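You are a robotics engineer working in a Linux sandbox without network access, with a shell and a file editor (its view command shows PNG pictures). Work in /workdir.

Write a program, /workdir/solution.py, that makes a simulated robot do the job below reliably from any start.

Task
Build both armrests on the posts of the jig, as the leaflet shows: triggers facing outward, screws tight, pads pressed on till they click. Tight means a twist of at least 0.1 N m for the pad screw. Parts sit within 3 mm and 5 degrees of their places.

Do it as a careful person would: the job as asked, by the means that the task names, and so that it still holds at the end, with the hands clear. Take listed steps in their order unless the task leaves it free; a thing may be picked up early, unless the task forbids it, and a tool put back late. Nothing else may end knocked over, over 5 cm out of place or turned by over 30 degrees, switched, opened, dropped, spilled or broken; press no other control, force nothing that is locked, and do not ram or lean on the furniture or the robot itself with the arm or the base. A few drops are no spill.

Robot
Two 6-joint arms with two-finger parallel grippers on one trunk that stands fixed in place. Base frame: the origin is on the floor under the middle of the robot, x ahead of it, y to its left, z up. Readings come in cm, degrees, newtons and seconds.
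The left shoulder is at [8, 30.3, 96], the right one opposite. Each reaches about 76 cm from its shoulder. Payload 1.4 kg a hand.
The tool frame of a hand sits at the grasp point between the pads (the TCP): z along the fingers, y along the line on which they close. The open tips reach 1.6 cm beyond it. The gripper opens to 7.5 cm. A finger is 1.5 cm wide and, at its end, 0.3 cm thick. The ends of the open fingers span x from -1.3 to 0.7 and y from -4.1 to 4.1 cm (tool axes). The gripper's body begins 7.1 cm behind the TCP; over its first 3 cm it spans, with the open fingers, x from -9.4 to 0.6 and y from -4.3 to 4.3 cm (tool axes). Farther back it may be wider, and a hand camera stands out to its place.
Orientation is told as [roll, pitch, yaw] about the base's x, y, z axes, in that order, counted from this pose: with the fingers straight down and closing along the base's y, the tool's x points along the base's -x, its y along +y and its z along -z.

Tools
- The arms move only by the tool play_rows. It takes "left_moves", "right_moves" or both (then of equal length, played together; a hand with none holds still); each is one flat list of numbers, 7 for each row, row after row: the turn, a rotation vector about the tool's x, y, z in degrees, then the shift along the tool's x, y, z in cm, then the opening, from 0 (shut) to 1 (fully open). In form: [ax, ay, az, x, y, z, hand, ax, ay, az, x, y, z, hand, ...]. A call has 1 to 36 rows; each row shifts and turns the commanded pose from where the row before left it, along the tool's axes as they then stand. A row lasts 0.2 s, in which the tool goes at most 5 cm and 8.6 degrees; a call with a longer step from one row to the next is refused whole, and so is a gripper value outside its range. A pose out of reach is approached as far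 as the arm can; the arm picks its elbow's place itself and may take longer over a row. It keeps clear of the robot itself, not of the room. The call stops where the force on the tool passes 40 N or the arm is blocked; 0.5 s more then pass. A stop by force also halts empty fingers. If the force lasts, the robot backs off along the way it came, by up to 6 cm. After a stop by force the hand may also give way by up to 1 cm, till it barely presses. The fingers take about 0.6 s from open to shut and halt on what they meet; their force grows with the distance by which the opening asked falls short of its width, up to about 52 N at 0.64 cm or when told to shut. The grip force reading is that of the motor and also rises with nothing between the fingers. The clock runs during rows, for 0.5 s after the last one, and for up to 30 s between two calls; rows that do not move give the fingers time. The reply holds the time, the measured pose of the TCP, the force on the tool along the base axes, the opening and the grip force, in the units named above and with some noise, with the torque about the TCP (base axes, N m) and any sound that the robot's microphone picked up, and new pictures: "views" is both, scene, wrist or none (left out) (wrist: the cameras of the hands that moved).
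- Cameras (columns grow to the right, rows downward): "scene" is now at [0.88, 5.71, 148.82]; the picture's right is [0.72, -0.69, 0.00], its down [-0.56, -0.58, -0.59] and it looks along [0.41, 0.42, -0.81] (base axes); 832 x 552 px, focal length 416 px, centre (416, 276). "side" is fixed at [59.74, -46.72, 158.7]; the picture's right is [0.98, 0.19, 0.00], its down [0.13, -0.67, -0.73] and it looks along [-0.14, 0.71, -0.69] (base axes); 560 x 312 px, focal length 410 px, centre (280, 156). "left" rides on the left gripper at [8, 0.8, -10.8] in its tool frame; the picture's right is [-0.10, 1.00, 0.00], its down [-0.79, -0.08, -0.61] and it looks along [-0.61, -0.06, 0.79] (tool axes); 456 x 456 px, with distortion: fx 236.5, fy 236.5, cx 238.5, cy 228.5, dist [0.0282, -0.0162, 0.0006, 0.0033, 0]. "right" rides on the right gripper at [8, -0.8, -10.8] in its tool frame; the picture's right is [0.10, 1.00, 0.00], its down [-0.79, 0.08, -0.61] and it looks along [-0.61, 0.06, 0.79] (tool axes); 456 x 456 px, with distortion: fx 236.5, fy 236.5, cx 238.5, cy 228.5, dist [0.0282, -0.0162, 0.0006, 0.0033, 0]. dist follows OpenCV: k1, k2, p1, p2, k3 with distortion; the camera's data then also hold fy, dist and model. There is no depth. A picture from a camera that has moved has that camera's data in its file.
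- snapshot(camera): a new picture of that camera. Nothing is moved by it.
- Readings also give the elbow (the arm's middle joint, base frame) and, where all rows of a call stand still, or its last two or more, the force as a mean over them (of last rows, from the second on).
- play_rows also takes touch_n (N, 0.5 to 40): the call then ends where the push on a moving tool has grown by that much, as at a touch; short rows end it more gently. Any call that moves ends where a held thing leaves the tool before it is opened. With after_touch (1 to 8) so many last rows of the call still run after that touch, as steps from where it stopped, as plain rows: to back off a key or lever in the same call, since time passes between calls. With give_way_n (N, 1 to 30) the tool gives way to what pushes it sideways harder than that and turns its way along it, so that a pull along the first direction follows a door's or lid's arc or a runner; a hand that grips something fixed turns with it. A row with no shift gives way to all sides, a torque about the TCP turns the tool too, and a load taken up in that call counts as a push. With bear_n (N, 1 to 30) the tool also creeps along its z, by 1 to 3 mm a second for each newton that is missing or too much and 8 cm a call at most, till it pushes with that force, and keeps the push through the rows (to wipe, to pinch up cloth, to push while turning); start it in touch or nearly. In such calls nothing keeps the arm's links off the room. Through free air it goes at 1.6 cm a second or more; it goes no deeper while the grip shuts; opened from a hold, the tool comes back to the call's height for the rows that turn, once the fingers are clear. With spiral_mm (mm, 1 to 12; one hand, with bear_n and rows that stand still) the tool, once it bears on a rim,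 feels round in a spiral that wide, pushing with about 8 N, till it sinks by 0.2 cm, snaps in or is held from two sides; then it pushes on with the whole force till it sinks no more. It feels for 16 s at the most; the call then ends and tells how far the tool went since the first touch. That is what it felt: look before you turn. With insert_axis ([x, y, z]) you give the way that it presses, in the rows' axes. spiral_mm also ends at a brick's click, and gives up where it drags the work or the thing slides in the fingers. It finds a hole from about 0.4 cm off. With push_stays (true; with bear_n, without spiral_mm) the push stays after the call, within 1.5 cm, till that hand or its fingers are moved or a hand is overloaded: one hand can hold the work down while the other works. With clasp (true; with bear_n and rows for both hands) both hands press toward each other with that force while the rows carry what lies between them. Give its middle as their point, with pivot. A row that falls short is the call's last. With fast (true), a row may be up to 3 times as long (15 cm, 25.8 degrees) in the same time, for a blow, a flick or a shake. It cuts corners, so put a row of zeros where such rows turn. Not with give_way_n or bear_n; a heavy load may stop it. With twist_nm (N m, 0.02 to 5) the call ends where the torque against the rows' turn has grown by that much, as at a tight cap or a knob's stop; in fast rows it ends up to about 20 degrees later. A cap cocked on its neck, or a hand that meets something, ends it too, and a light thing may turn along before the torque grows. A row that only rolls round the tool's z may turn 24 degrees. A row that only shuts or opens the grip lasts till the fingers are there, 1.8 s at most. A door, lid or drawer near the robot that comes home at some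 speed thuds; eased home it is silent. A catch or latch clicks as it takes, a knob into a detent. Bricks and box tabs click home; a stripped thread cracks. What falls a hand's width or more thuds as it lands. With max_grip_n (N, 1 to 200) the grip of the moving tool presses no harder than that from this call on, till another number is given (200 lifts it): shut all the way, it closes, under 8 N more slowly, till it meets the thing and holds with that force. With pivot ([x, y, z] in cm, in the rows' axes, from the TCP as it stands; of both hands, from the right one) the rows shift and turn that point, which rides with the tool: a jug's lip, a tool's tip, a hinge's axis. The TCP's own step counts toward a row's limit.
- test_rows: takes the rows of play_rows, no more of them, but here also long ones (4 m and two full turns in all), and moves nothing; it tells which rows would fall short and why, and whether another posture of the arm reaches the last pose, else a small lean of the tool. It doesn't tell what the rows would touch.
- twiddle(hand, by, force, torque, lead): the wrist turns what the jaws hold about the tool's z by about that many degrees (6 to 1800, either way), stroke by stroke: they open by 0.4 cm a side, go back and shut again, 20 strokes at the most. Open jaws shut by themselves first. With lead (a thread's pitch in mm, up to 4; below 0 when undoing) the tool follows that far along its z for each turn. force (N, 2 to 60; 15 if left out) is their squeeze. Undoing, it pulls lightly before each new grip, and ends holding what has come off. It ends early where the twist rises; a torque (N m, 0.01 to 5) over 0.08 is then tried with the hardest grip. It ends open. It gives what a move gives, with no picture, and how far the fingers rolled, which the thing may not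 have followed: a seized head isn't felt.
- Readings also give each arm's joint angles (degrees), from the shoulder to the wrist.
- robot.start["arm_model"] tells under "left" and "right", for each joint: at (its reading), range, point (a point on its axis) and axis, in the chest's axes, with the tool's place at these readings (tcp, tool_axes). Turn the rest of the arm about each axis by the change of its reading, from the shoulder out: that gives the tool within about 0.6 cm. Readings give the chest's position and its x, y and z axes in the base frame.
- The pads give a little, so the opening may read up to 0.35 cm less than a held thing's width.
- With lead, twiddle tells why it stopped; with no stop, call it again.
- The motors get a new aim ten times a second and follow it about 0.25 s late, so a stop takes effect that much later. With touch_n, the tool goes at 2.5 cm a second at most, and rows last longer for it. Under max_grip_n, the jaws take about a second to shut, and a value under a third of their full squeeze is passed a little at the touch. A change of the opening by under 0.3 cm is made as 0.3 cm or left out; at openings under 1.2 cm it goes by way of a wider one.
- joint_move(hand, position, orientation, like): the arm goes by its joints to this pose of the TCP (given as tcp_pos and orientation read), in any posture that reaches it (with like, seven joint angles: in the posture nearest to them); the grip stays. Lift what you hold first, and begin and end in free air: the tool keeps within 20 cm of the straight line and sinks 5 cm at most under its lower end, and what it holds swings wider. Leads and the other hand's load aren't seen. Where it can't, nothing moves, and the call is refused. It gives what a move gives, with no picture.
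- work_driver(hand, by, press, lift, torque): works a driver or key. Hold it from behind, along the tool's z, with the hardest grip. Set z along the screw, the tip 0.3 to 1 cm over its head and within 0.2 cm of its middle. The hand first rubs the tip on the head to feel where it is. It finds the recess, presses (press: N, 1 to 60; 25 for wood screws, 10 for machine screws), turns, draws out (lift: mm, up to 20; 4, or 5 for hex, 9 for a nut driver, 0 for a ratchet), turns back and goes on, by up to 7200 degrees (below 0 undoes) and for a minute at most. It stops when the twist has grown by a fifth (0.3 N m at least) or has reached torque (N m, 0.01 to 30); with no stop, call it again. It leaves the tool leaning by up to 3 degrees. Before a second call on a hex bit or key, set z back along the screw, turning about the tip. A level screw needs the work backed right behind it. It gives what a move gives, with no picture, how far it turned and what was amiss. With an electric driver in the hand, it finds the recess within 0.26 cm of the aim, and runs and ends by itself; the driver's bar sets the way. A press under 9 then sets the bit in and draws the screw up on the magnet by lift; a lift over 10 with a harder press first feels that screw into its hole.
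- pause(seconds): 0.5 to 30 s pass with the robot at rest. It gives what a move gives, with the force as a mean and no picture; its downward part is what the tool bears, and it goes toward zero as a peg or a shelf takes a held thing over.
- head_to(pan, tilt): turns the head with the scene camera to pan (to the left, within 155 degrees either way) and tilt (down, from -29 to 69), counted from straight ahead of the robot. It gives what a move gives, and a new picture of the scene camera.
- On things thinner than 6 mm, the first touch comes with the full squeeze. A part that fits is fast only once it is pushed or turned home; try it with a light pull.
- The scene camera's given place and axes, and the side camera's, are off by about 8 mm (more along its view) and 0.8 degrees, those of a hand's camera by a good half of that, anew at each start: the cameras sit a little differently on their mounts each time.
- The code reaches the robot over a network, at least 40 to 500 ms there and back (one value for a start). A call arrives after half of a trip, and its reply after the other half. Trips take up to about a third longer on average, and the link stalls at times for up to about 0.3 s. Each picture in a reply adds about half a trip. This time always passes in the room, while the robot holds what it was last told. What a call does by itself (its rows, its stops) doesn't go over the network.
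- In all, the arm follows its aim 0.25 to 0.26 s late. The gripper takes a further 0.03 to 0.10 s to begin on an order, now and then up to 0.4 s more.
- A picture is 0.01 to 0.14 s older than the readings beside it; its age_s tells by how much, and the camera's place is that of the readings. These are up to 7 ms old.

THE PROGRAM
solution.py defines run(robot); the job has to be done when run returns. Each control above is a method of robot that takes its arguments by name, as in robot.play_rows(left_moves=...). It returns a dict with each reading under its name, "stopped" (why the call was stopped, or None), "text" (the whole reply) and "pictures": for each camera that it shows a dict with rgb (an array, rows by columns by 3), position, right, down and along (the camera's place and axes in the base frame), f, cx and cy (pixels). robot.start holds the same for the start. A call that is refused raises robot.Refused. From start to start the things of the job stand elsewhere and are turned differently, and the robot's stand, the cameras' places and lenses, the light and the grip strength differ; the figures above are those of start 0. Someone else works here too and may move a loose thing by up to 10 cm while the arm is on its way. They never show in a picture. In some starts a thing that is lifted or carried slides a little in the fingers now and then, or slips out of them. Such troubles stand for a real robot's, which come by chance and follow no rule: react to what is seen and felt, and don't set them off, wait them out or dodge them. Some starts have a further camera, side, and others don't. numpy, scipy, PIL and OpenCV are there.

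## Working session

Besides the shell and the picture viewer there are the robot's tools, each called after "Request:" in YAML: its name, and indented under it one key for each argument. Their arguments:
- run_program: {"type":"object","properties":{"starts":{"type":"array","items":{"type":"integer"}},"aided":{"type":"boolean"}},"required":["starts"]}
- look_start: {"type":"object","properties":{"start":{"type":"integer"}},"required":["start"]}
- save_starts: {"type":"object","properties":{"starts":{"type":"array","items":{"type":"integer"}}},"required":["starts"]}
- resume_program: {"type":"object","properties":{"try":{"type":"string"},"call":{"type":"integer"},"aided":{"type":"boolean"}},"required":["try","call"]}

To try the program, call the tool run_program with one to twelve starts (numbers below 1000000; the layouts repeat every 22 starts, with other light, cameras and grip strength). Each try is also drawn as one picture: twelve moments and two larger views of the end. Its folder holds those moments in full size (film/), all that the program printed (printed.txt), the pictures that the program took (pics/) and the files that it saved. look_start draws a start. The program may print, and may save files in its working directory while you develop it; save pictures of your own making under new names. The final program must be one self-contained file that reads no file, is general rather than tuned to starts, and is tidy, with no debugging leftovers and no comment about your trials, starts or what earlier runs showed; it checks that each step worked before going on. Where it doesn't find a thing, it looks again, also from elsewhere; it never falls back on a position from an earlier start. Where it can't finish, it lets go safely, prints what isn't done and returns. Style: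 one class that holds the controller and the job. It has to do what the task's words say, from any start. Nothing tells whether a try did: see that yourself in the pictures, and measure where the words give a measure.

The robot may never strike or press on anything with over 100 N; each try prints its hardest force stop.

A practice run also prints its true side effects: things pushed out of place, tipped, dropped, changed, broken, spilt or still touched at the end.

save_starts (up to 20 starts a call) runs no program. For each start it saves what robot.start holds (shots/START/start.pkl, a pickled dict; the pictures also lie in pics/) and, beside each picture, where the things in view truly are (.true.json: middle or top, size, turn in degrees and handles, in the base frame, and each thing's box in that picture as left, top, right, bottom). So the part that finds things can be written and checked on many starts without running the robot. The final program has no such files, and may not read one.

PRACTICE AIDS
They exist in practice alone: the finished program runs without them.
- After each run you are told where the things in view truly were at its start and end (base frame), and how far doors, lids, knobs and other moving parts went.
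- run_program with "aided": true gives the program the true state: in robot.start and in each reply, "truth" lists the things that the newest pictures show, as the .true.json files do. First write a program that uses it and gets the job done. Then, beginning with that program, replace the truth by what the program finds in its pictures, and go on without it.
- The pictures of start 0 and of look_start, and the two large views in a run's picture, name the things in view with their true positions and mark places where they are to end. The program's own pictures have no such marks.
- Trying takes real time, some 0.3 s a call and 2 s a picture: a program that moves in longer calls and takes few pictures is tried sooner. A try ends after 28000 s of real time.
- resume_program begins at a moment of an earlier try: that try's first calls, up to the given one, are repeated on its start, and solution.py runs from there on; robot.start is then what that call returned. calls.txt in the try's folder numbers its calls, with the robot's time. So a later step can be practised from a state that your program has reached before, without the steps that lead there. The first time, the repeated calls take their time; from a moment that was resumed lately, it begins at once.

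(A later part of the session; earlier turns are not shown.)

```bash
cd /workdir; cat src/b1_shapes.py src/b4_detect.py; cat devb.py full.py; cat dev.json; cat off2.py | head -60
```

```text
# ---------------------------------------------------------------- what the arms must keep clear of

# Boxes (x0, x1, y0, y1, z0, z1) in the frame of each kind of thing.
BOXES = {
    'jig': [(-6, 6, -12.5, 12.5, 0, 1.5), (-4, 4, -1.2, 1.2, 0, 2.7), (-2.2, 2.2, -7.9, 7.9, 0, 2),
            (-1.8, 1.8, 6.1, 7.9, 0, 9.5), (-1.8, 1.8, -7.9, -6.1, 0, 9.5), (-14, -11, -8, 8, 0, 1.55)],
    'column': [(-1.6, 1.6, -2.5, 2.5, 0, 6), (-1.9, 1.9, -4.8, 4.8, 6, 8.4)],
    'trigger': [(-2.45, 2.45, -1.2, 1.2, 0, 1.55)],
    'spring': [(-0.55, 0.55, -0.55, 0.55, 0, 1.9)],
    'plate': [(-2, 2, -7, 7, 0, 0.2), (-2, -1.75, -7, 7, 0, 1.1), (1.75, 2, -7, 7, 0, 1.1)],
    'screw': [(-0.5, 0.5, -0.5, 0.5, 0, 0.4), (-0.27, 0.27, -0.27, 0.27, -1.4, 0)],
    'pad': [(-2.8, 2.8, -10, 10, 0, 2.8)],
    'driver': [(-2.1, 2.1, -2.1, 2.1, 11.4, 22), (-3, 1.4, -1.4, 1.4, 8.6, 11.4), (-0.3, 0.3, -0.3, 0.3, 0, 8.6)],
    'holder': [(-3.3, 3.7, -13.7, 5.2, 0, 7.1), (-1.7, 1.7, -10.2, -6.8, 7.1, 19.8)],
    'block': [(-1, 1, -1, 1, -1, 1)],
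}


# In the frame of the jig: where parts may lie, and the leaflet, the wall and the next bench.
WORKING_AREA = np.array([[-40, -52], [22, 56]])
SURROUNDINGS = [(16, 40, -8, 45, 0, 28), (25, 40, -100, 100, 0, 60), (-60, 40, 58, 100, 0, 24)]
STEPS = ['column', 'trigger', 'spring', 'plate', 'screw', 'pad']
FINGERTIPS = [0.1, 0, 1.1]
SEARCH = [(0, 0)] * 4 + [(r * np.cos(a), r * np.sin(a)) for r, a in zip(0.04 * np.sqrt(np.arange(3, 13)), 2.4 * np.arange(10))]
DRIVER_STOWED = shift(z=0.6)


def box_beads(boxes, spacing=1.2):
    points = []
    for box in np.reshape(boxes, (-1, 3, 2)):
        axes = [np.linspace(a, b, int(2 + (b - a) / spacing)) for a, b in box]
        grid = np.array(list(itertools.product(*axes)))
        points.append(grid[((grid == box[:, 0]) | (grid == box[:, 1])).sum(1) >= 2])
    points = np.vstack(points)
    return np.c_[points, np.zeros(len(points))]


class Trouble(Exception):
    """A step did not work."""


class Missing(Trouble):
    """A part is nowhere to be seen."""


SCREW_LYING = shift(z=0.48) @ rot(Y, 78)

# The ways in which a part can lie on the table, the usual one first, and the turn after which it looks the same.
RESTS = {
    'column': [(np.eye(4), 180)],
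    'trigger': [(np.eye(4), 180)],
    'spring': [(np.eye(4), 1)],
    'plate': [(np.eye(4), 180)],
    'screw': [(shift(x=0.4) @ SCREW_LYING, 360), (shift(z=0.44) @ rot(Y, 180), 1)],
    'pad': [(np.eye(4), 180)],
}


def facts(count, middle, marks, entry, mouth=None, stand=0, aim=0.05, turn=1.2, weight=0, squeeze=30, distance=19, steep=0.3):
    """What is known of a kind of part.

    marks: the points that must come to their places, the leading one first
    entry, mouth, stand: heights over its seat at which it can first touch, meets its hole, and comes to rest
    aim, turn: how truly it has to be held there (cm, degrees)
    weight, squeeze: in newtons
    distance: from how far a hand's camera sees it best
    steep: the sine of the angle from above at which its seat should be watched"""
    mouth = mouth or entry
    return Record(**locals())


PARTS = {
    'column': facts(2, [0, 0, 5], [[0, 0, 0], [0, 0, 3]], 6.0, aim=0.07, weight=0.8, squeeze=200, distance=25),
    'trigger': facts(2, [0, 0, 0.7], [[-1.35, 0, 0], [-2.4, 0, 0], [0.5, 0, 0]], 1.62, aim=0.045, turn=0.8),
    'spring': facts(2, [0, 0, 0.9], [[0, 0, 0], [0, 0, 0.5]], 1.03, turn=5, squeeze=20),
    'plate': facts(2, [0, 0, 0.3], [[0, 0, 0.2], [0, 3.6, 0.2], [0, -3.6, 0.2]], 0.77, turn=0.5, weight=0.6, squeeze=40, distance=22),
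    'screw': facts(4, [0, 0, -0.4], [[0, 0, -1.4], [0, 0, -0.8]], 1.4, 1.17, 0.68, turn=5, distance=18, steep=0.65),
    'pad': facts(2, [0, 0, 1.3], [[0, 0, 0], [0, 7, 0], [0, -7, 0]], 1.1, aim=0.04, turn=0.3, weight=1.0, squeeze=40, distance=28),
    'driver': facts(1, [0, 0, 15], [[0, 0, 0], [0, 0, 4]], 6.5, 6.1, aim=0.1, turn=3, weight=4.0, squeeze=200, distance=26),
    'bit': facts(0, [0, 0, 15], [[0, 0, 0], [0, 0, 4]], 0.93, stand=0.62, aim=0.06, turn=5, steep=0.5),
    'holder': facts(0, [0, 0, 7], [[0, 0, 7]], 0),
}

# Height of each part's seat over the foot of the column (of a column: over the table), and the turns in which it fits there.
SEATS = {'column': (3.5, [0]), 'trigger': (6.85, [0]), 'spring': (7.35, range(0, 360, 30)), 'plate': (8.4, [0, 180]),
         'screw': (8.6, range(0, 360, 10)), 'bit': (8.79, range(0, 360, 10)), 'pad': (0, [0, 180])}


def holes(post):
    """The places of the far and the near screw along the top of a post's column."""
    return -3.6 * post.side, 3.6 * post.side


def grasp(pose, width, cost=0.0, release=0.0, twists=(), approach=None):
    """A tool pose in the frame of a part.

    width: what the fingers meet
    release: how far over its seat they let go of the part
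    twists: turns about the upright, in degrees, with which the fingers may also close; the part then turns into line
    approach: the tool's pose at the pick, if the part is to be let go in another"""
    return Record(pose=pose, approach=pose if approach is None else approach, width=width, opening=width + 0.9, cost=cost, release=release, twists=twists)


def screw_grasp(heading, tilt):
    head = apply(SCREW_LYING, [0, 0, 0.16])[0]
    return inv(SCREW_LYING) @ pinch(head + 0.1 * np.cos(np.radians(heading)) * np.sin(np.radians(tilt)), 0, 0.06, heading, tilt)


TILTS, STEEP_TILTS, ACROSS, ALL_ROUND = np.arange(-32, 51, 4.0), np.arange(-30, 66, 5.0), (90, -90), range(-180, 180, 15)

# Grasps with which a part can be put into its seat.
GRASPS = {
    'column': [grasp(pinch(0, y, 6.3, h, t), 3.8, 0.2 * (y * h > 0)) for y in (-2, 2) for h in ACROSS for t in TILTS],
    'trigger': [grasp(pinch(0, 0, 0.6, h, t), 4.9, release=1.15) for h in ACROSS for t in TILTS],
    'spring': [grasp(pinch(0, 0, 1.1, h, t), 1.2, release=0.4) for h in ALL_ROUND[::2] for t in TILTS[::2]],
    'plate': [grasp(pinch(0, y, 0.2, h, t), 4.0, 0.3 * abs(y)) for y in (-2, 0, 2) for h in ACROSS for t in TILTS],
    'screw': [grasp(screw_grasp(h, t), 0.95, release=0.78) for h in (0, 180) for t in np.arange(-48, 43, 3.0)],
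    'pad': [grasp(pinch(0, y, 0.8, h, t), 5.4, 0.3 * abs(y)) for y in (-3, 0, 3) for h in ACROSS for t in TILTS],
    'driver': [grasp(pinch(0, 0, 11.7, 0, t), 4.2) for t in np.arange(56, 89, 2.0)],
}

# Grasps that only bring a part from an awkward place or pose to a better one on the table.
ROUGH_GRASPS = {
    'column': [grasp(pinch(0, y, 6.3, h, t), 3.8, 0.1 * abs(y), twists=(0, -15, 15, -30, 30, -40, 40))
               for y in (-3.3, -2, 2, 3.3) for h in ACROSS for t in STEEP_TILTS],
    'trigger': [grasp(pinch(x, 0, 0.3, h, t), width, twists=(0, -15, 15, -30, 30))
                for x, h, width in ((-1.35, 0, 2.4), (-1.35, 180, 2.4), (0, 90, 4.9), (0, -90, 4.9)) for t in STEEP_TILTS],
    'spring': [grasp(pinch(0, 0, 0.7, 0, t), 1.2, twists=ALL_ROUND) for t in STEEP_TILTS],
    'plate': [grasp(pinch(0, y, 0.15, h, t), 4.0, 0.08 * abs(y), twists=(0, -15, 15, -25, 25, -35, 35))
              for y in (-6, -3, 0, 3, 6) for h in ACROSS for t in STEEP_TILTS],
    'screw': [grasp(inv(RESTS['screw'][0][0]) @ pinch(0.25, 0, 0.06, 0, t), 0.95, twists=ALL_ROUND) for t in STEEP_TILTS]
             + [grasp(inv(RESTS['screw'][0][0]) @ pinch(0, 0, 0.6, 0, t - 62), 0.5, twists=ALL_ROUND,
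                      approach=inv(RESTS['screw'][1][0]) @ pinch(0, 0, 0.95, 0, t)) for t in (38, 46, 54)],
    'pad': [grasp(pinch(0, y, 0.5, h, t), 5.4, 0.08 * abs(y), twists=(0, -12, 12, -22, 22))
            for y in (-7, -5, -2.5, 0, 2.5, 5, 7) for h in ACROSS for t in STEEP_TILTS],
}


def twisted_grasps(thing):
    """The rough grasps of a thing as it lies, each with all its twists."""
    for rough in ROUGH_GRASPS[thing.kind]:
        tool = thing.pose @ rough.approach
        tips = apply(tool, FINGERTIPS)
        if abs(tool[2, 1]) < 0.1 and tool[2, 2] < -0.3:
            for twist in rough.twists:
                angle = np.radians(abs(twist))
                if thing.kind in SHINY:
                    span, cost = rough.width + 0.9 * (thing.kind == 'screw') * np.sin(angle), 0.3 * np.sin(angle)
                else:
                    span, cost = min(rough.width / np.cos(angle) + 1.6 * np.tan(angle), FULL_OPENING - 0.9), 1.4 * angle
                yield Record(**{**vars(rough), 'opening': round(span + 0.9, 1), 'cost': rough.cost + cost,
                                'approach': inv(thing.pose) @ shift(*tips) @ rot(Z, twist) @ shift(*-tips) @ tool})


# ---------------------------------------------------------------- finding loose parts

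# Colour against the mat, its spread, and the cell size (cm) at which a part is searched for.
LOOKS = {
    'pad': ([0.16, 0.13, -1.15], [0.05, 0.06, 0.4], 0.5),
    'column': ([0.16, 0.13, -0.95], [0.05, 0.06, 0.5], 0.4),
    'plate': ([0.21, -0.1, 0.05], [0.045, 0.08, 0.55], 0.3),
    'trigger': ([0.72, -0.43, -0.5], [0.17, 0.22, 0.6], 0.2),
    'screw': ([0.21, -0.14, -0.2], [0.06, 0.07, 0.7], 0.1),
    'spring': ([0.15, 0.06, -0.3], [0.05, 0.06, 0.9], 0.1),
}


def likeness(colour, kind):
    """How much of each colour is that of a part; small parts are seen blended with the mat."""
    mean, spread = np.float32(LOOKS[kind][:2])
    share = np.clip(colour[..., :1] / mean[0], 0, 1) if kind in SHINY else np.float32([1])
    return share[..., 0] / (1 + (((colour - share * mean) / spread) ** 2).sum(-1) ** 2 / 25)


def silhouettes(view, items, margin):
    mask = np.zeros(view.rgb.shape[:2], np.uint8)
    for item in items:
        local = inv(world(view.camera)) @ world(item)
        for part in MODELS[item.kind]:
            corners = apply(local, part.points)
            if corners[:, 2].min() > 1:
                cv2.fillConvexPoly(mask, cv2.convexHull(pixels(view, corners).round().astype(np.int32)), 1)
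    return cv2.dilate(mask, np.ones((2 * margin + 1,) * 2))


def stencil(kind, pose, eye, middle, cell, half):
    """Weights that favour a part's silhouette, as the eye sees it on a level plane, and those of a band round it."""
    mask = np.zeros((2 * half + 1,) * 2, np.uint8)
    for part in MODELS[kind]:
        rays = apply(pose, part.points) - eye
        corners = (eye + rays * (middle[2] - eye[2]) / np.minimum(rays[:, 2:], -1) - middle)[:, :2] / cell + half
        cv2.fillConvexPoly(mask, cv2.convexHull((16 * corners).round().astype(np.int32)), 1, shift=4)
    band = cv2.dilate(mask, cv2.getStructuringElement(cv2.MORPH_ELLIPSE, (9, 9))) - cv2.dilate(mask, np.ones((3, 3)))
    return np.float32(mask / mask.sum()), np.float32(band / max(band.sum(), 1))


def detect(view, kind, known, centre, reach, count, rests=1):
    """The likeliest poses of a kind of part on the table near a place, as (score, pose), best first."""
    cell, eye = LOOKS[kind][2], world(view.camera)[:3, 3]
    corners = np.vstack([part.points for part in MODELS[kind]])
    size = np.ptp(corners, axis=0)
    height = TABLE + (0.4 if kind == 'screw' else size[2] / 2)
    half = int(0.75 * size.max() / cell) + 6
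    steps = np.arange(-int(reach / cell) - 2 * half, int(reach / cell) + 2 * half + 1) * cell
    spots = np.dstack([*np.meshgrid(centre[0] + steps, centre[1] + steps), np.full((len(steps),) * 2, height)])
    uv = project(view, spots.reshape(-1, 3)).reshape(len(steps), -1, 2).astype(np.float32)
    covered = silhouettes(view, known + view.robot_parts, 2) > 0
    alike = likeness(view.colour, kind)
    busy = np.maximum(alike, (0.9 if kind in SHINY else 0.5) * np.clip(view.colour[..., 0] / 0.15, 0, 1))
    alike, busy = (cv2.remap(np.float32(np.where(covered, 0.15, layer)), uv, None, cv2.INTER_LINEAR, borderValue=0.15)
                   for layer in (alike, busy))
    width = np.sqrt(size.min() * size.max()) / cell
    blobs = cv2.GaussianBlur(alike, (0, 0), 0.3 * width) - cv2.GaussianBlur(busy, (0, 0), 0.9 * width)
    blobs[norm(spots[..., :2] - centre[:2]) > reach] = 0

    def match(at, rest, yaw, slack):
        window = tuple(slice(k - half - slack, k + half + slack + 1) for k in at)
        inside, band = stencil(kind, flat(*spots[at][:2], yaw) @ rest, eye, spots[at], cell, half)
        scores = cv2.matchTemplate(alike[window], inside, cv2.TM_CCORR) - cv2.matchTemplate(busy[window], band, cv2.TM_CCORR)
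        _, score, _, place = cv2.minMaxLoc(scores)
        return score, (at[0] + place[1] - slack, at[1] + place[0] - slack), rest, yaw

    found = []
    for _ in range(count):
        seed = np.unravel_index(blobs.argmax(), blobs.shape)
        if blobs[seed] < 0.06:
            break
        best = max((match(seed, rest, yaw, half // 2) for rest, period in RESTS[kind][:rests] for yaw in range(0, period, 12)), key=first)
        for turn in (6, 3, 2):
            best = max((match(best[1], best[2], best[3] + k * turn, half // 6) for k in (-2, -1, 0, 1, 2)), key=first)
        found.append((best[0], flat(*spots[best[1]][:2], best[3]) @ best[2]))
        blobs[norm(spots - spots[seed]) < 0.6 * size.min() + 0.3] = 0
        blobs[(abs(apply(inv(found[-1][1]), spots)[..., :2]) < size[:2] / 2 + 0.2 * size.max() + 0.4).all(-1)
              & (norm(spots[..., :2] - found[-1][1][:2, 3]) < size.max())] = 0
    found.sort(key=first, reverse=True)
    return [(score, pose) for k, (score, pose) in enumerate(found)
            if all(norm(pose[:2, 3] - better[:2, 3]) > 0.8 * size.min() + 0.3 for _, better in found[:k])]


def loosened(kind, pose, sigma, pivot=None, parent=None):
    """A body that a fit may shift and turn about a pivot."""
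    pivot = pose if pivot is None else pivot
    return body(kind, inv(pivot) @ pose, body('block', pivot, parent, sigma))


def resting(kind, pose, spread=0.6, turn=6):
    """A body that may slide and turn on the table."""
    part = loosened(kind, pose, [spread, spread, 0.04, 0.15, 0.15, turn], shift(*pose[:3, 3]))
    part.loose = True
    return part


def brightness(view, pose, points):
    uv = project(view, apply(pose, points)).astype(np.float32)
    return cv2.remap(view.colour[..., 2], uv[None], None, cv2.INTER_LINEAR, borderMode=cv2.BORDER_REPLICATE)[0]


def turned_right(view, kind, pose):
    """Of a pose and its half turn, the one in which a column's slot or a trigger's cup lies where the picture has it."""
    def evidence(option):
        if kind == 'column':
            gap, wall = ([[x, y, 8.4] for x in (1.35, 1.5, 1.65) for y in ys] for ys in (np.linspace(-0.5, 0.5, 5), (-2, -1.6, 1.6, 2)))
        else:
            gap, wall = disc(-1.35, 0, 1.45, 0.35), disc(-1.35, 0, 1.45, 0.9)
        return abs(brightness(view, option, gap) - np.median(brightness(view, option, wall))).mean()

    return max(pose, pose @ rot(Z, 180), key=evidence) if kind in ('column', 'trigger') else pose


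def recognise(view, kind, pose, known):
    """Fit a part's outline from a rough pose; returns the pose, and the share of the outline that lies on edges."""
    part = resting(kind, turned_right(view, kind, pose), turn=20 if kind == 'screw' else 6)
    seen, share = fit([(view, part)], known + [part], (3, 3, 2, 2) if kind in SHINY else (6, 5, 4, 3, 2, 2), 3)[0]
    return turned_right(view, kind, world(part)), share * (seen > 10)


def in_view(view, points, others, margin=0.5):
    uv = project(view, points)
    inside = (uv > 30).all(1) & (uv < np.array(view.rgb.shape[1::-1]) - 30).all(1)
    return inside & ~hidden(points, world(view.camera)[:3, 3], [(item, margin) for item in others + view.robot_parts])


def clutter(view, plate, others):
    """How strongly something stands out against the floor of a plate, and where along the plate that is."""
    x, y = np.meshgrid(np.arange(-1.6, 1.65, 0.1), np.arange(-6.8, 6.85, 0.1))
    floor = np.c_[x.ravel(), y.ravel(), np.full(x.size, 0.2)]
    grey = brightness(view, plate.pose, floor).reshape(x.shape)
    plain = np.minimum(np.hypot(x, y) - 0.72, np.hypot(x, abs(y) - 3.6) - 0.41) > 0.25
    plain &= in_view(view, apply(plate.pose, floor), others, 0.3).reshape(x.shape)
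    odd = plain * np.minimum(abs(grey - median_filter(grey, (55, 1), mode='mirror')), 0.5)
    odd = cv2.GaussianBlur(odd, (0, 0), 3.5, borderType=cv2.BORDER_CONSTANT)
    return odd.max(), y.ravel()[odd.argmax()]


def patches(view, mask, least, height):
    """For each patch of at least so many pixels in a mask, where its rays meet a level plane."""
    _, labels, stats, _ = cv2.connectedComponentsWithStats(mask.astype(np.uint8))
    return [on_plane(view, np.argwhere(labels == k)[:, ::-1], height) for k in np.nonzero(stats[1:, 4] >= least)[0] + 1]


def zone(pose, *boxes):
    """Room that the arms keep out of."""
    item = body('block', pose)
    item.boxes = boxes
    return item
import pickle,sys,glob,os,traceback,time
SRC=''.join(open(f).read() for f in sorted(glob.glob('/workdir/src/*.py')))
open('/tmp/SRC.py','w').write(SRC)
exec(compile(SRC,'/tmp/SRC.py','exec'))
np.set_printoptions(precision=2,suppress=True,linewidth=220)
KIND={'arm column':'column','height trigger':'trigger','trigger spring':'spring','pad plate':'plate','pad screw':'screw','arm pad':'pad','electric cross screwdriver':'driver'}
def overlay(view,items,others=None,box=None,sc=2,gam=.75):
    rgb=np.clip(view.rgb,0,255)
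    if box is None: box=(0,0,rgb.shape[1],rgb.shape[0])
    x0,y0,x1,y1=box
    im=cv2.warpAffine(rgb,np.array([[sc,0,-x0*sc],[0,sc,-y0*sc]],float),(int((x1-x0)*sc),int((y1-y0)*sc)),flags=cv2.INTER_CUBIC)
    im=(255*(np.clip(im[...,::-1],0,255)/255.)**gam).astype(np.uint8).copy()
    for it in items:
        p,n,uv,_=outline_points(view,it,items if others is None else others)
        for u,nn in zip((uv-[x0,y0])*sc,n): cv2.circle(im,tuple(int(x) for x in np.round(u*16)),10,(255,255,0),-1,cv2.LINE_AA,4)
    return im
def around(view,p,half): 
    u=project(view,np.array(p,float));return (u[0]-half,u[1]-half,u[0]+half,u[1]+half)
def fmt(a):
    if isinstance(a,np.ndarray): return '['+' '.join('%.2f'%x if abs(x)<10 else '%.0f'%x for x in a.ravel())+']'
    return '%.2f'%a if isinstance(a,(float,np.floating)) else str(a)
import json
class Halt(Exception): pass
class R0: start={}
class Dev(ArmrestBuilder):
    troubles=0
    def __init__(s,robot,state=None):
        s.log=[('start',{},dict(robot.start),{})];s.marks=[];s.out=open('notes.txt','w',buffering=1);s.t0=time.time()
        if state is None: s.n=0;super().__init__(robot)
        else: vars(s).update(pickle.load(open(state,'rb')));s.sounds=[];s.robot=robot;s.reply=robot.start;s.log*=s.n+1;[vars(a).setdefault('lens',make_view(pickle.load(open('/workdir/shots/14/start.pkl','rb'))['pictures'][a.name],None,[])) for a in s.arms.values()];[vars(a).setdefault('friction',np.ones(6)) for a in s.arms.values()]
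    def checkpoint(s,tag):
        if s.counted and not os.path.exists('state_inventory.pkl') and tag!='inventory': s.checkpoint('inventory')
        if not os.path.exists('state_setup.pkl') and tag!='setup': s.checkpoint('setup')
        s.when=s.reply['time_s'];s.truths(tag)
        pickle.dump({k:v for k,v in vars(s).items() if k not in('robot','log','marks','out','t0','reply','troubles')},open('state_%s.pkl'%tag,'wb'));s.note('CHECKPOINT',tag,'t=%.0f real=%.0f'%(s.reply['time_s'],time.time()-s.t0))
    def note(s,*a,pictures=()):
        print(s.n,*map(fmt,a),file=s.out);s.troubles+=a[0]=='TROUBLE'
        for k,(v,items) in enumerate(pictures):
            it=[i for i in items if i.kind not in('jig','finger')][-1] if any(i.kind not in('jig','finger') for i in items) else items[0]
            c=apply(world(it),PARTS[it.kind].marks[0] if it.kind in PARTS else [0,0,0]);half=dict(pad=170,plate=130,column=130,driver=90,trigger=70).get(it.kind,48)
            cv2.imwrite('o%03d_%s_%d.jpg'%(s.n,a[0].split()[0],k),overlay(v,items,box=around(v,c,half),sc=230/half,gam=.7),[1,92])
    def call(s,control,**k):
        if s.robot is not R0:
            lim=json.load(open('/workdir/dev.json'))
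            if time.time()-s.t0>lim['real'] or s.troubles>lim['troubles']: raise Halt('dev limit')
        d=super().call(control,**k);s.n+=1
        s.log.append((control,k,dict(d),{h:dict(q=s.joints(a),aim=a.aim.copy(),read=a.read.copy(),slack=a.slack.copy(),width=a.width,mount=a.mount,held=a.held and a.held.kind,grip=a.grip,base=a.base,offset=a.offset) for h,a in s.arms.items()}))
        if d.get('truth') and d.get('pictures'): s.seen_truth={(t['name'],tuple(t['centre'])):t for t in d['truth'] if t['name'] in KIND}
        extra=[l for l in d['text'].split('\n') if 'sound' in l.lower() or 'click' in l.lower() or 'heard' in l.lower()]
        if d.get('stopped') or extra: s.note('!! stopped',d.get('stopped'),extra)
        return d
    def play(s,arm,aims,**k):
        d=super().play(arm,aims,**k);s.log[-1][3][arm.name]['aim']=arm.aim.copy();return d
    def truths(s,tag):
        T=[t for t in getattr(s,'seen_truth',{}).values()]
        s.note('  truth',' '.join('%s(%.1f %.1f %.1f y%s t%s)'%(KIND[t['name']][:3],*t['centre'],t.get('yaw') and int(t['yaw']),t.get('tilt')) for t in T if t['centre'][2]>79.5 and KIND[t['name']]!='driver' or t.get('tilt',0)>4 and KIND[t['name']]!='screw'))
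    def mark(s,*tag): s.marks.append((len(s.log)-1,*tag))
    def save(s): pickle.dump(s.log,open('log.pkl','wb'));s.note('END t=%.0f real=%.0f cpu=%.0f'%(s.reply['time_s'],time.time()-s.t0,time.process_time()))
    def tell(s,kind,near,cam='scene'):
        d=s.call('snapshot',camera=cam)
        T=[t for t in d.get('truth',[]) if KIND.get(t['name'])==kind and norm(np.array(t['centre'][:2])-near[:2])<9]
        s.note('TRUTH',kind,[(t['centre'],t.get('yaw'),t.get('tilt'),{k:v for k,v in t.items() if k not in('name','centre','size','yaw','tilt','foot_top_z')}) for t in T]);return T
from devb import *
import json
def run(robot):
    state=None
    if robot.start['time_s']>1:
        state=json.load(open('/workdir/resume.json'))
        if isinstance(state,list): state=min(state,key=lambda f:abs(pickle.load(open(f,'rb')).get('when',0)-robot.start['time_s']))
    D=Dev(robot,state)
    try: D.build();D.note('DONE' if not D.to_do() else 'GAVEUP')
    except Halt: D.note('HALTED')
    except Exception: D.note('FAILED',traceback.format_exc()[-700:])
    finally: D.save()
{"real":2700,"troubles":3}
from dv import *
import devb
class R: start={}
def load(state): return Dev(R,state)
def restore(D,L,i,cams):
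    """put D into the state at log index i, with pictures from neighbouring snapshots"""
    for h,a in D.arms.items():
        s=L[i][3][h];a.read=s['read'];a.slack=s['slack'];a.base=s['base'];a.width=s['width'];a.offset=s['offset']
    D.reply={'pictures':{k:v for j in cams for k,v in L[j][2]['pictures'].items()}}
def pairs(L): return [i for i in range(1,len(L)-1) if L[i][0]==L[i+1][0]=='snapshot' and L[i-1][0]!='snapshot']
def view_at(D,L,i):
    restore(D,L,i,[i]);n=[k for k in L[i][2]['pictures'] if k in('left','right')][0]
    return D.views(D.arms[n])[0]
def loadrun(run,state):
    f=sorted(glob.glob('runs/%s/state_%s*.pkl'%(run,state)))[0];D=load(f);D.out=sys.stdout
    return D,pickle.load(open('runs/%s/log.pkl'%run,'rb'))
```

```bash
cd /workdir; for r in 17 18 26; do echo == $r; grep -n -E "MOVE|GATHER|gripped|pre-grasp|TROUBLE|INSERTED|NARROW|!!|truth|stock" runs/056_start$r/notes.txt | cut -c1-230 | awk -F: '{ $1=""; print }' | awk '$1<200' | tail -32; done; ls runs/056_start17 | head -30
```

```text
== 17
 155 stock [29 -47] []
 157 stock [55 19] []
 159 stock [29 -17] [('pad', 37, -18, 0.57)]
 160 stock [67 -49] []
 161 stock [45 -5.10] [('scr', 38, -1, 0.65)]
 162 stock [53 -23] []
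 164 stock [39 45] []
 165 stock [67 43] []
 166 stock [25 43] []
 168 stock [27 -29] []
 170 stock [47 31] []
 171 stock [29 27] [('pla', 36, 25, 0.51)]
 173 stock [47 -51] []
 174 stock [57 -37] [('pla', 55, -34, 0.78)]
 176 stock [25 0.85] [('scr', 37, -1, 0.62), ('spr', 26, 12, 0.69)]
 177 stock [65 23] []
 178 stock [41 13] [('tri', 35, 7, 0.76), ('scr', 46, 12, 0.73)]
 180 stock [37 -23] [('scr', 42, -29, 0.56)]
 181 stock [39 -17] [('pad', 37, -18, 0.71)]
 183 stock [55 43] [('pad', 46, 40, 0.54)]
 185 stock [71 -13] []
 185 TROUBLE no column was found
 185   truth col(64.3 14.0 76.4 y66 t83) col(55.6 -10.0 81.7 y-90 t0)
 187 stock [50 -3.09] [('pad', 37, -18, 0.71), ('pad', 46, 40, 0.54), ('pla', 36, 25, 0.51), ('pla', 55, -34, 0.78), ('tri', 35, 7, 0.76), ('tri', 38, -40, 0.65), ('scr', 46, 12, 0.73), ('scr', 42, -29, 0.56), ('scr', 37, -1, 0
 188 stock [50 -3.09] [('pad', 37, -18, 0.71), ('pad', 46, 40, 0.54), ('pla', 36, 25, 0.51), ('pla', 55, -34, 0.78), ('tri', 35, 7, 0.76), ('tri', 38, -40, 0.65), ('scr', 37, -1, 0.62), ('scr', 46, 12, 0.73), ('scr', 42, -29, 0
 189 stock [71 -13] []
 190 stock [71 -33] []
 192 stock [51 41] [('pad', 47, 40, 0.56)]
 193 stock [39 2.88] [('tri', 35, 7, 0.73), ('scr', 38, -1, 0.7)]
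 195 stock [43 -35] [('pla', 55, -34, 0.78), ('tri', 37, -40, 0.76), ('scr', 42, -29, 0.56), ('spr', 44, -36, 0.65)]
 197 stock [43 23] [('scr', 46, 12, 0.73)]
 198 stock [35 29] [('pla', 36, 25, 0.63)]
== 18
 153 stock [44 34] [('pad', 64, 0, 0.49), ('pla', 35, 58, 0.45), ('tri', 26, 40, 0.65), ('tri', 52, 13, 0.67), ('scr', 28, 13, 0.67), ('scr', 19, 34, 0.55), ('scr', 70, 29, 0.63), ('scr', 52, 6, 0.62), ('scr', 62, 14, 0.24), ('
 155 stock [44 34] [('pad', 64, 0, 0.49), ('pla', 35, 58, 0.45), ('tri', 26, 40, 0.65), ('tri', 52, 13, 0.67), ('scr', 28, 13, 0.67), ('scr', 19, 34, 0.55), ('scr', 52, 6, 0.62), ('scr', 62, 14, 0.24), ('scr', 70, 29, 0.63), ('
 156 stock [27 82] []
 158 stock [66 42] []
 161 stock [68 -1.70] [('pad', 64, 0, 0.78)]
 163 stock [29 62] [('pla', 35, 59, 0.75)]
 164 stock [31 35] [('scr', 20, 34, 0.52)]
 165 stock [45 21] [('tri', 52, 13, 0.69), ('spr', 51, 22, 0.52)]
 166 stock [79 27] [('scr', 70, 29, 0.63)]
 167 stock [42 52] []
 169 stock [54 -1.77] [('pad', 64, 0, 0.72), ('scr', 52, 6, 0.6)]
 171 stock [71 12] []
 172 stock [37 3.80] [('scr', 28, 13, 0.67)]
 173 stock [28 46] [('tri', 26, 40, 0.59), ('spr', 24, 49, 0.67)]
 175 stock [57 -16] []
 177 stock [28 18] [('scr', 28, 13, 0.67)]
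 178 stock [59 21] [('tri', 52, 13, 0.64), ('spr', 51, 22, 0.6)]
 179 stock [29 65] [('pla', 35, 58, 0.7)]
 180 stock [55 45] []
 181 stock [42 21] [('tri', 52, 13, 0.64), ('spr', 51, 22, 0.77)]
 183 stock [27 82] []
 185 stock [44 -8.89] []
 187 stock [49 51] []
 190 stock [71 -4.52] []
 193 stock [57 6.73] [('tri', 52, 13, 0.71), ('scr', 52, 6, 0.59)]
 194 stock [25 74] [('pad', 18, 70, 0.54)]
 195 stock [45 26] [('spr', 51, 22, 0.77)]
 196 stock [64 39] []
 196 TROUBLE no column was found
 196   truth col(53.5 32.2 81.7 y-45 t0) col(66.2 19.6 79.1 y-154 t166)
 198 stock [44 34] [('pad', 64, 0, 0.72), ('pla', 35, 58, 0.7), ('tri', 26, 40, 0.59), ('tri', 52, 13, 0.71), ('scr', 20, 34, 0.52), ('scr', 28, 13, 0.67), ('scr', 52, 6, 0.59), ('scr', 62, 14, 0.23), ('scr', 70, 29, 0.63), ('s
 199 stock [44 34] [('pad', 64, 0, 0.72), ('pla', 35, 58, 0.7), ('tri', 26, 40, 0.59), ('tri', 52, 13, 0.71), ('scr', 20, 34, 0.52), ('scr', 28, 13, 0.67), ('scr', 70, 29, 0.63), ('scr', 62, 14, 0.23), ('scr', 52, 6, 0.59), ('s
== 26
 156 stock [30 -8.99] [('spr', 36, -10, 0.64)]
 157 stock [76 -6.61] []
 158 stock [52 -41] [('pad', 46, -35, 0.67)]
 161 stock [69 19] []
 162 stock [69 49] []
 163 stock [27 11] [('tri', 35, 7, 0.68)]
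 164 stock [29 27] [('pla', 34, 21, 0.77)]
 166 stock [72 -43] []
 167 stock [80 -21] []
 168 stock [58 -15] []
 171 stock [50 3.18] []
 173 stock [26 -29] []
 175 stock [53 17] [('tri', 45, 16, 0.62), ('scr', 41, 21, 0.41)]
 176 stock [39 37] [('pad', 41, 47, 0.51)]
 177 stock [43 53] [('pad', 42, 48, 0.62)]
 178 stock [25 41] []
 179 stock [50 3.18] [('scr', 45, -9, 0.59)]
 181 stock [42 -43] []
 182 stock [44 -15] [('scr', 45, -9, 0.63), ('scr', 46, -19, 0.6)]
 185 stock [69 35] []
 187 stock [26 -41] []
 188 stock [60 -33] []
 188 TROUBLE no column was found
 188   truth col(47.6 23.2 75.8 y-173 t87) col(60.6 9.0 81.7 y90 t0)
 190 stock [55 3.22] [('pad', 42, 48, 0.62), ('pad', 46, -35, 0.67), ('pla', 34, 21, 0.77), ('pla', 56, -24, 0.45), ('tri', 35, 7, 0.68), ('tri', 45, 16, 0.62), ('scr', 46, -19, 0.6), ('scr', 45, -9, 0.63), ('scr', 41, 21, 0.41
 191 stock [55 3.22] [('pad', 42, 48, 0.62), ('pad', 46, -35, 0.67), ('pla', 34, 21, 0.77), ('pla', 56, -24, 0.45), ('tri', 35, 7, 0.68), ('tri', 45, 16, 0.62), ('scr', 46, -19, 0.6), ('scr', 45, -9, 0.63), ('spr', 36, -10, 0.6
 192 stock [72 -27] []
 193 stock [69 5.34] []
 194 stock [54 -33] [('pad', 46, -35, 0.73)]
 197 stock [43 5.13] [('tri', 35, 6, 0.8)]
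 198 stock [51 49] [('pad', 41, 47, 0.64)]
 199 stock [29 23] [('pla', 34, 21, 0.5), ('scr', 41, 21, 0.63)]
calls.txt
film
film.png
log.pkl
notes.txt
o060_clutter_0.jpg
o062_clutter_0.jpg
o069_pre-grasp_0.jpg
o085_pre-grasp_0.jpg
o105_pre-grasp_0.jpg
o115_measured_0.jpg
o115_measured_1.jpg
o121_measured_0.jpg
o121_measured_1.jpg
o124_measured_0.jpg
o124_measured_1.jpg
o136_inspected_0.jpg
o136_inspected_1.jpg
pics
printed.txt
solution.py
state_0025.pkl
state_0062.pkl
state_0099.pkl
state_0136.pkl
state_0185.pkl
state_0234.pkl
state_0285.pkl
state_0336.pkl
state_inventory.pkl
```

```bash
cd /workdir; for r in 17 18 26; do echo == $r; grep -E "MOVE|GATHER|gripped|pre-grasp|INSERTED|NARROW|!!|truth" runs/056_start$r/notes.txt | cut -c1-200 | awk '$1<160' ; grep -E "stock" runs/056_start$r/notes.txt | awk '$1<140' | grep -o -E "^[0-9]+|\('col'[^)]*\)" | tr '\n' ' ' | sed -E 's/([0-9]+ )+([0-9]+ \()/\2/g' | cut -c1-700; echo; done
```

```text
== 17
25   truth 
25   truth 
62   truth col(64.3 14.0 76.4 y66 t83)
62   truth col(64.3 14.0 76.4 y66 t83)
62 GATHER spring [63 0.11] inf
65 MOVE spring [63 -0.00] right 7.92 None True [30 76 43 17 95 5.88] [64 40 116 -21 92 2.22]
69 pre-grasp [0.71 0.44] [0.52 -0.00 0.00] [0.04 0.01 0.00 0.00 0.01 -0.01]
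75 gripped [0.07 0.02 0.05 0.35 0.51 -0.02] 1.08 16.10
84 MOVE column [59 -19] right 6.19 None True [19 54 69 30 127 50] [58 48 84 3.54 87 -2.25]
85 pre-grasp [0.92] [-0.06 0.12 0.00] [0.00 -0.00 0.01 -0.04 0.03 0.04]
92 gripped [0.04 -0.03 0.03 0.49 -0.02 -0.21] 3.75 53.40
99   truth col(64.3 14.0 76.4 y66 t83)
102 MOVE column [35 17] right 0.56 (-1, 'column') False [58 47 78 23 87 -4.34] [26 43 77 31 103 22]
105 pre-grasp [0.93] [0.11 0.00 0.01] [0.05 0.01 0.08 0.14 0.11 -0.09]
110 gripped [0.00 0.05 -0.04 0.23 0.91 -0.12] 3.75 53.10
136 INSERTED column 0.90 [0.04 -0.05]
136   truth col(64.3 14.0 76.4 y66 t83) col(55.6 -10.0 81.7 y-90 t0)
27 ('col', 57, 18, 0.65) ('col', 59, -19, 0.44) 83 ('col', 59, -19, 0.44) 84 ('col', 59, -19, 0.36) 102 ('col', 35, 17, 0.64) 139 

== 18
27   truth 
27   truth 
68   truth col(63.8 29.2 77.8 y-158 t69)
68   truth col(63.8 29.2 77.8 y-158 t69)
68 GATHER screw [55 47] inf
69 MOVE screw [55 47] left 7.98 None True [-25 46 103 -8.38 66 -27] [23 20 150 -11 49 -60]
70 pre-grasp [0.70 0.75] [0.29 0.06 0.00] [0.01 0.00 0.02 0.01 0.03 -0.01]
74 gripped [0.11 -0.05 0.02 -0.05 0.06 -0.11] 0.35 33.00
84 MOVE column [42 56] left 0.53 (-1, 'column') False [-40 27 110 18 77 -27] [3.02 32 92 36 110 44]
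85 pre-grasp [0.92] [-0.05 -0.03 0.01] [0.03 0.00 0.06 0.23 -0.00 -0.12]
90 gripped [0.08 -0.03 0.05 0.72 0.34 -0.16] 3.74 53.40
114 INSERTED column 0.90 [0.04 -0.02]
114   truth col(53.5 32.2 81.7 y-45 t0) col(63.8 29.2 77.8 y-158 t69)
150   truth col(53.5 32.2 81.7 y-45 t0) col(67.0 19.1 79.3 y-156 t180)
30 ('col', 42, 55, 0.51) 54 ('col', 42, 55, 0.49) 83 ('col', 42, 56, 0.48) 84 ('col', 42, 56, 0.63) 118 119 120 121 122 123 124 125 126 129 131 132 135 138 139 

== 26
25   truth 
25   truth 
74   truth col(52.3 29.5 76.5 y-139 t83)
74   truth col(52.3 29.5 76.5 y-139 t83)
81 MOVE column [62 -34] right 6.61 None True [-1.63 54 68 32 120 45] [55 18 132 -9.11 87 -2.88]
82 pre-grasp [0.87] [-0.09 0.08 0.01] [0.06 0.00 0.08 -0.08 0.14 0.06]
93 gripped [-0.10 0.02 -0.03 0.20 0.31 0.09] 3.74 59.20
100   truth col(52.3 29.5 76.5 y-139 t83)
102 MOVE column [27 2.64] left 1.27 (1, 'column') False [37 24 117 34 50 -82] [26 44 78 21 106 20]
103 pre-grasp [0.83] [0.16 -0.03 0.00] [0.02 -0.01 0.03 0.01 0.01 -0.00]
109 gripped [0.02 -0.04 0.08 0.80 0.30 -0.28] 3.76 58.70
130 INSERTED column 0.87 [0.04 -0.03]
130   truth col(52.3 29.5 76.5 y-139 t83) col(60.6 9.0 81.7 y90 t0)
27 ('col', 57, 29, 0.63) 36 ('col', 62, -34, 0.64) 38 ('col', 57, 29, 0.69) 77 ('col', 48, 30, 0.64) ('col', 62, -34, 0.58) 81 ('col', 62, -34, 0.71) 102 ('col', 27, 3, 0.65) 134 135 138 
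```

```bash
cd /workdir; cat scan.py; for r in 17 18 26; do echo == $r; cat runs/056_start$r/printed.txt | tail -5 | cut -c1-200; done; python3 - <<'E'
import pickle,numpy as np
for r in (17,18,26,20):
    L=pickle.load(open(f'runs/056_start{r}/log.pkl','rb'))
    seen={}
    print('==',r)
    for i,(c,k,d,st) in enumerate(L[:115]):
        for t in d.get('truth',[]) or []:
            if t['name']=='arm column':
                key=(round(t['centre'][0]),round(t['centre'][1]),t.get('tilt',0)//10)
                seen.setdefault(key,[]).append(i)
    for k,v in seen.items(): print(k,v[0],v[-1])
E
```

```text
from off2 import *
# scan a run for near contacts of the arms' bodies with fixed things during long moves
def scan(d,lim,lo=40,hi=9999):
    L=pickle.load(open(d+'/log.pkl','rb'));S=sorted(glob.glob(d+'/state_0*.pkl'));marks=[int(f[-8:-4]) for f in S]
    D=load(d+'/state_inventory.pkl');cur=None;out=[];T=None
    for i in range(lo,min(hi,len(L))):
        if L[i][0]!='play_rows' : continue
        k=max([j for j,m in enumerate(marks) if m<i],default=None)
        if k!=cur: D=load(S[k]);cur=k
        for h,a in D.arms.items():
            if h+'_moves' not in L[i][1]: continue
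            restore(D,L,i,[]);q1=D.joints(a);q0=L[i-1][3][h]['q']
            if not (len(L[i-1][1].get(h+'_moves',[]))==252 and T is not None and norm(T[:3,3]-forward(a.nominal,L[i-1][3][h]['aim'])[:3,3])>.1): T=forward(a.nominal,L[i-1][3][h]['aim'])
            Q=[q0];rows=np.reshape(L[i][1][h+'_moves'],(-1,7));far=norm(q1-q0)>8
            for r in rows:
                T=T@from_step(np.r_[r[3:6],r[:3]])
                if far: Q.append(inverse(a.nominal,T)+a.offset)
            Q=np.array(Q+[q1]);Q=Q[np.isfinite(Q).all(1)];Q=np.vstack([np.linspace(x,y,4) for x,y in zip(Q,Q[1:])])
            P=link_poses(a,Q)
            for nm,p,sp in (('fore',P[1],ARM[1]),('wrist',P[2],ARM[2]),('palm',P[3],PALM))+(('finger',P[3],hand_beads(a.width)[:2*len(FINGER)]),)*int(far):
                B=place_beads(p,sp)
                for t in D.things:
                    if t.loose or t.kind=='block' or (t.kind=='driver' and L[i][3][h]['held']=='driver'): continue
                    box=np.reshape(BOXES[t.kind],(-1,3,2))
                    g=box_gap(B,[inv(t.pose@shift(*b.mean(1))) for b in box],[(b[:,1]-b[:,0])/2 for b in box]).min()
                    if g<lim: out.append((i,h[0]+'*'*int(far),nm,t.kind,round(g,1)))
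    res=[];last={}
    for o in out:
        key=o[1:4]
        if key in last and o[0]-last[key][1]<8: last[key][1]=o[0];last[key][2]=min(last[key][2],o[4])
        else: last[key]=[o[0],o[0],o[4]];res.append((key,last[key]))
    print(d[5:],'; '.join('%s %d-%d %.1f'%(' '.join(k),*v) for k,v in res))
for d in sorted(glob.glob('runs/%s'%sys.argv[1])):
    if os.path.exists(d+'/state_inventory.pkl'): scan(d,float(sys.argv[2]),*map(int,sys.argv[3:]))
== 17
Setback while trying to mount a column: no column was found
Setback while trying to mount a column: no column was found
Setback while trying to mount a column: no column was found
Setback while trying to mount a column: no column was found
== 18
Setback while trying to mount a column: no column was found
Setback while trying to mount a column: no column was found
Setback while trying to mount a column: no column was found
Setback while trying to mount a column: no column was found
== 26
Setback while trying to mount a column: no column was found
Setback while trying to mount a column: no column was found
Setback while trying to mount a column: no column was found
Setback while trying to mount a column: no column was found
== 17
(58, 18, 0) 0 40
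(60, -19, 0) 0 88
(64, 14, 8) 41 114
(59, -19, 0) 89 91
(58, -20, 0) 92 93
(35, 17, 0) 94 94
(36, 17, 0) 95 110
(35, 16, 0) 111 111
(56, -10, 0) 112 114
== 18
(43, 55, 0) 0 65
(62, 29, 0) 0 35
(64, 29, 6) 36 114
(42, 55, 0) 66 91
(42, 56, 0) 90 90
(53, 32, 0) 92 106
(54, 32, 0) 97 114
== 26
(58, 28, 0) 0 48
(63, -35, 0) 0 86
(52, 30, 8) 49 114
(62, -35, 0) 87 92
(61, -35, 0) 93 94
(28, 2, 0) 95 110
(29, 2, 0) 99 109
(60, 9, 0) 111 114
== 20
(58, 16, 0) 0 109
(35, -24, 0) 0 30
(25, -29, 10) 31 31
(24, -31, 9) 32 109
```

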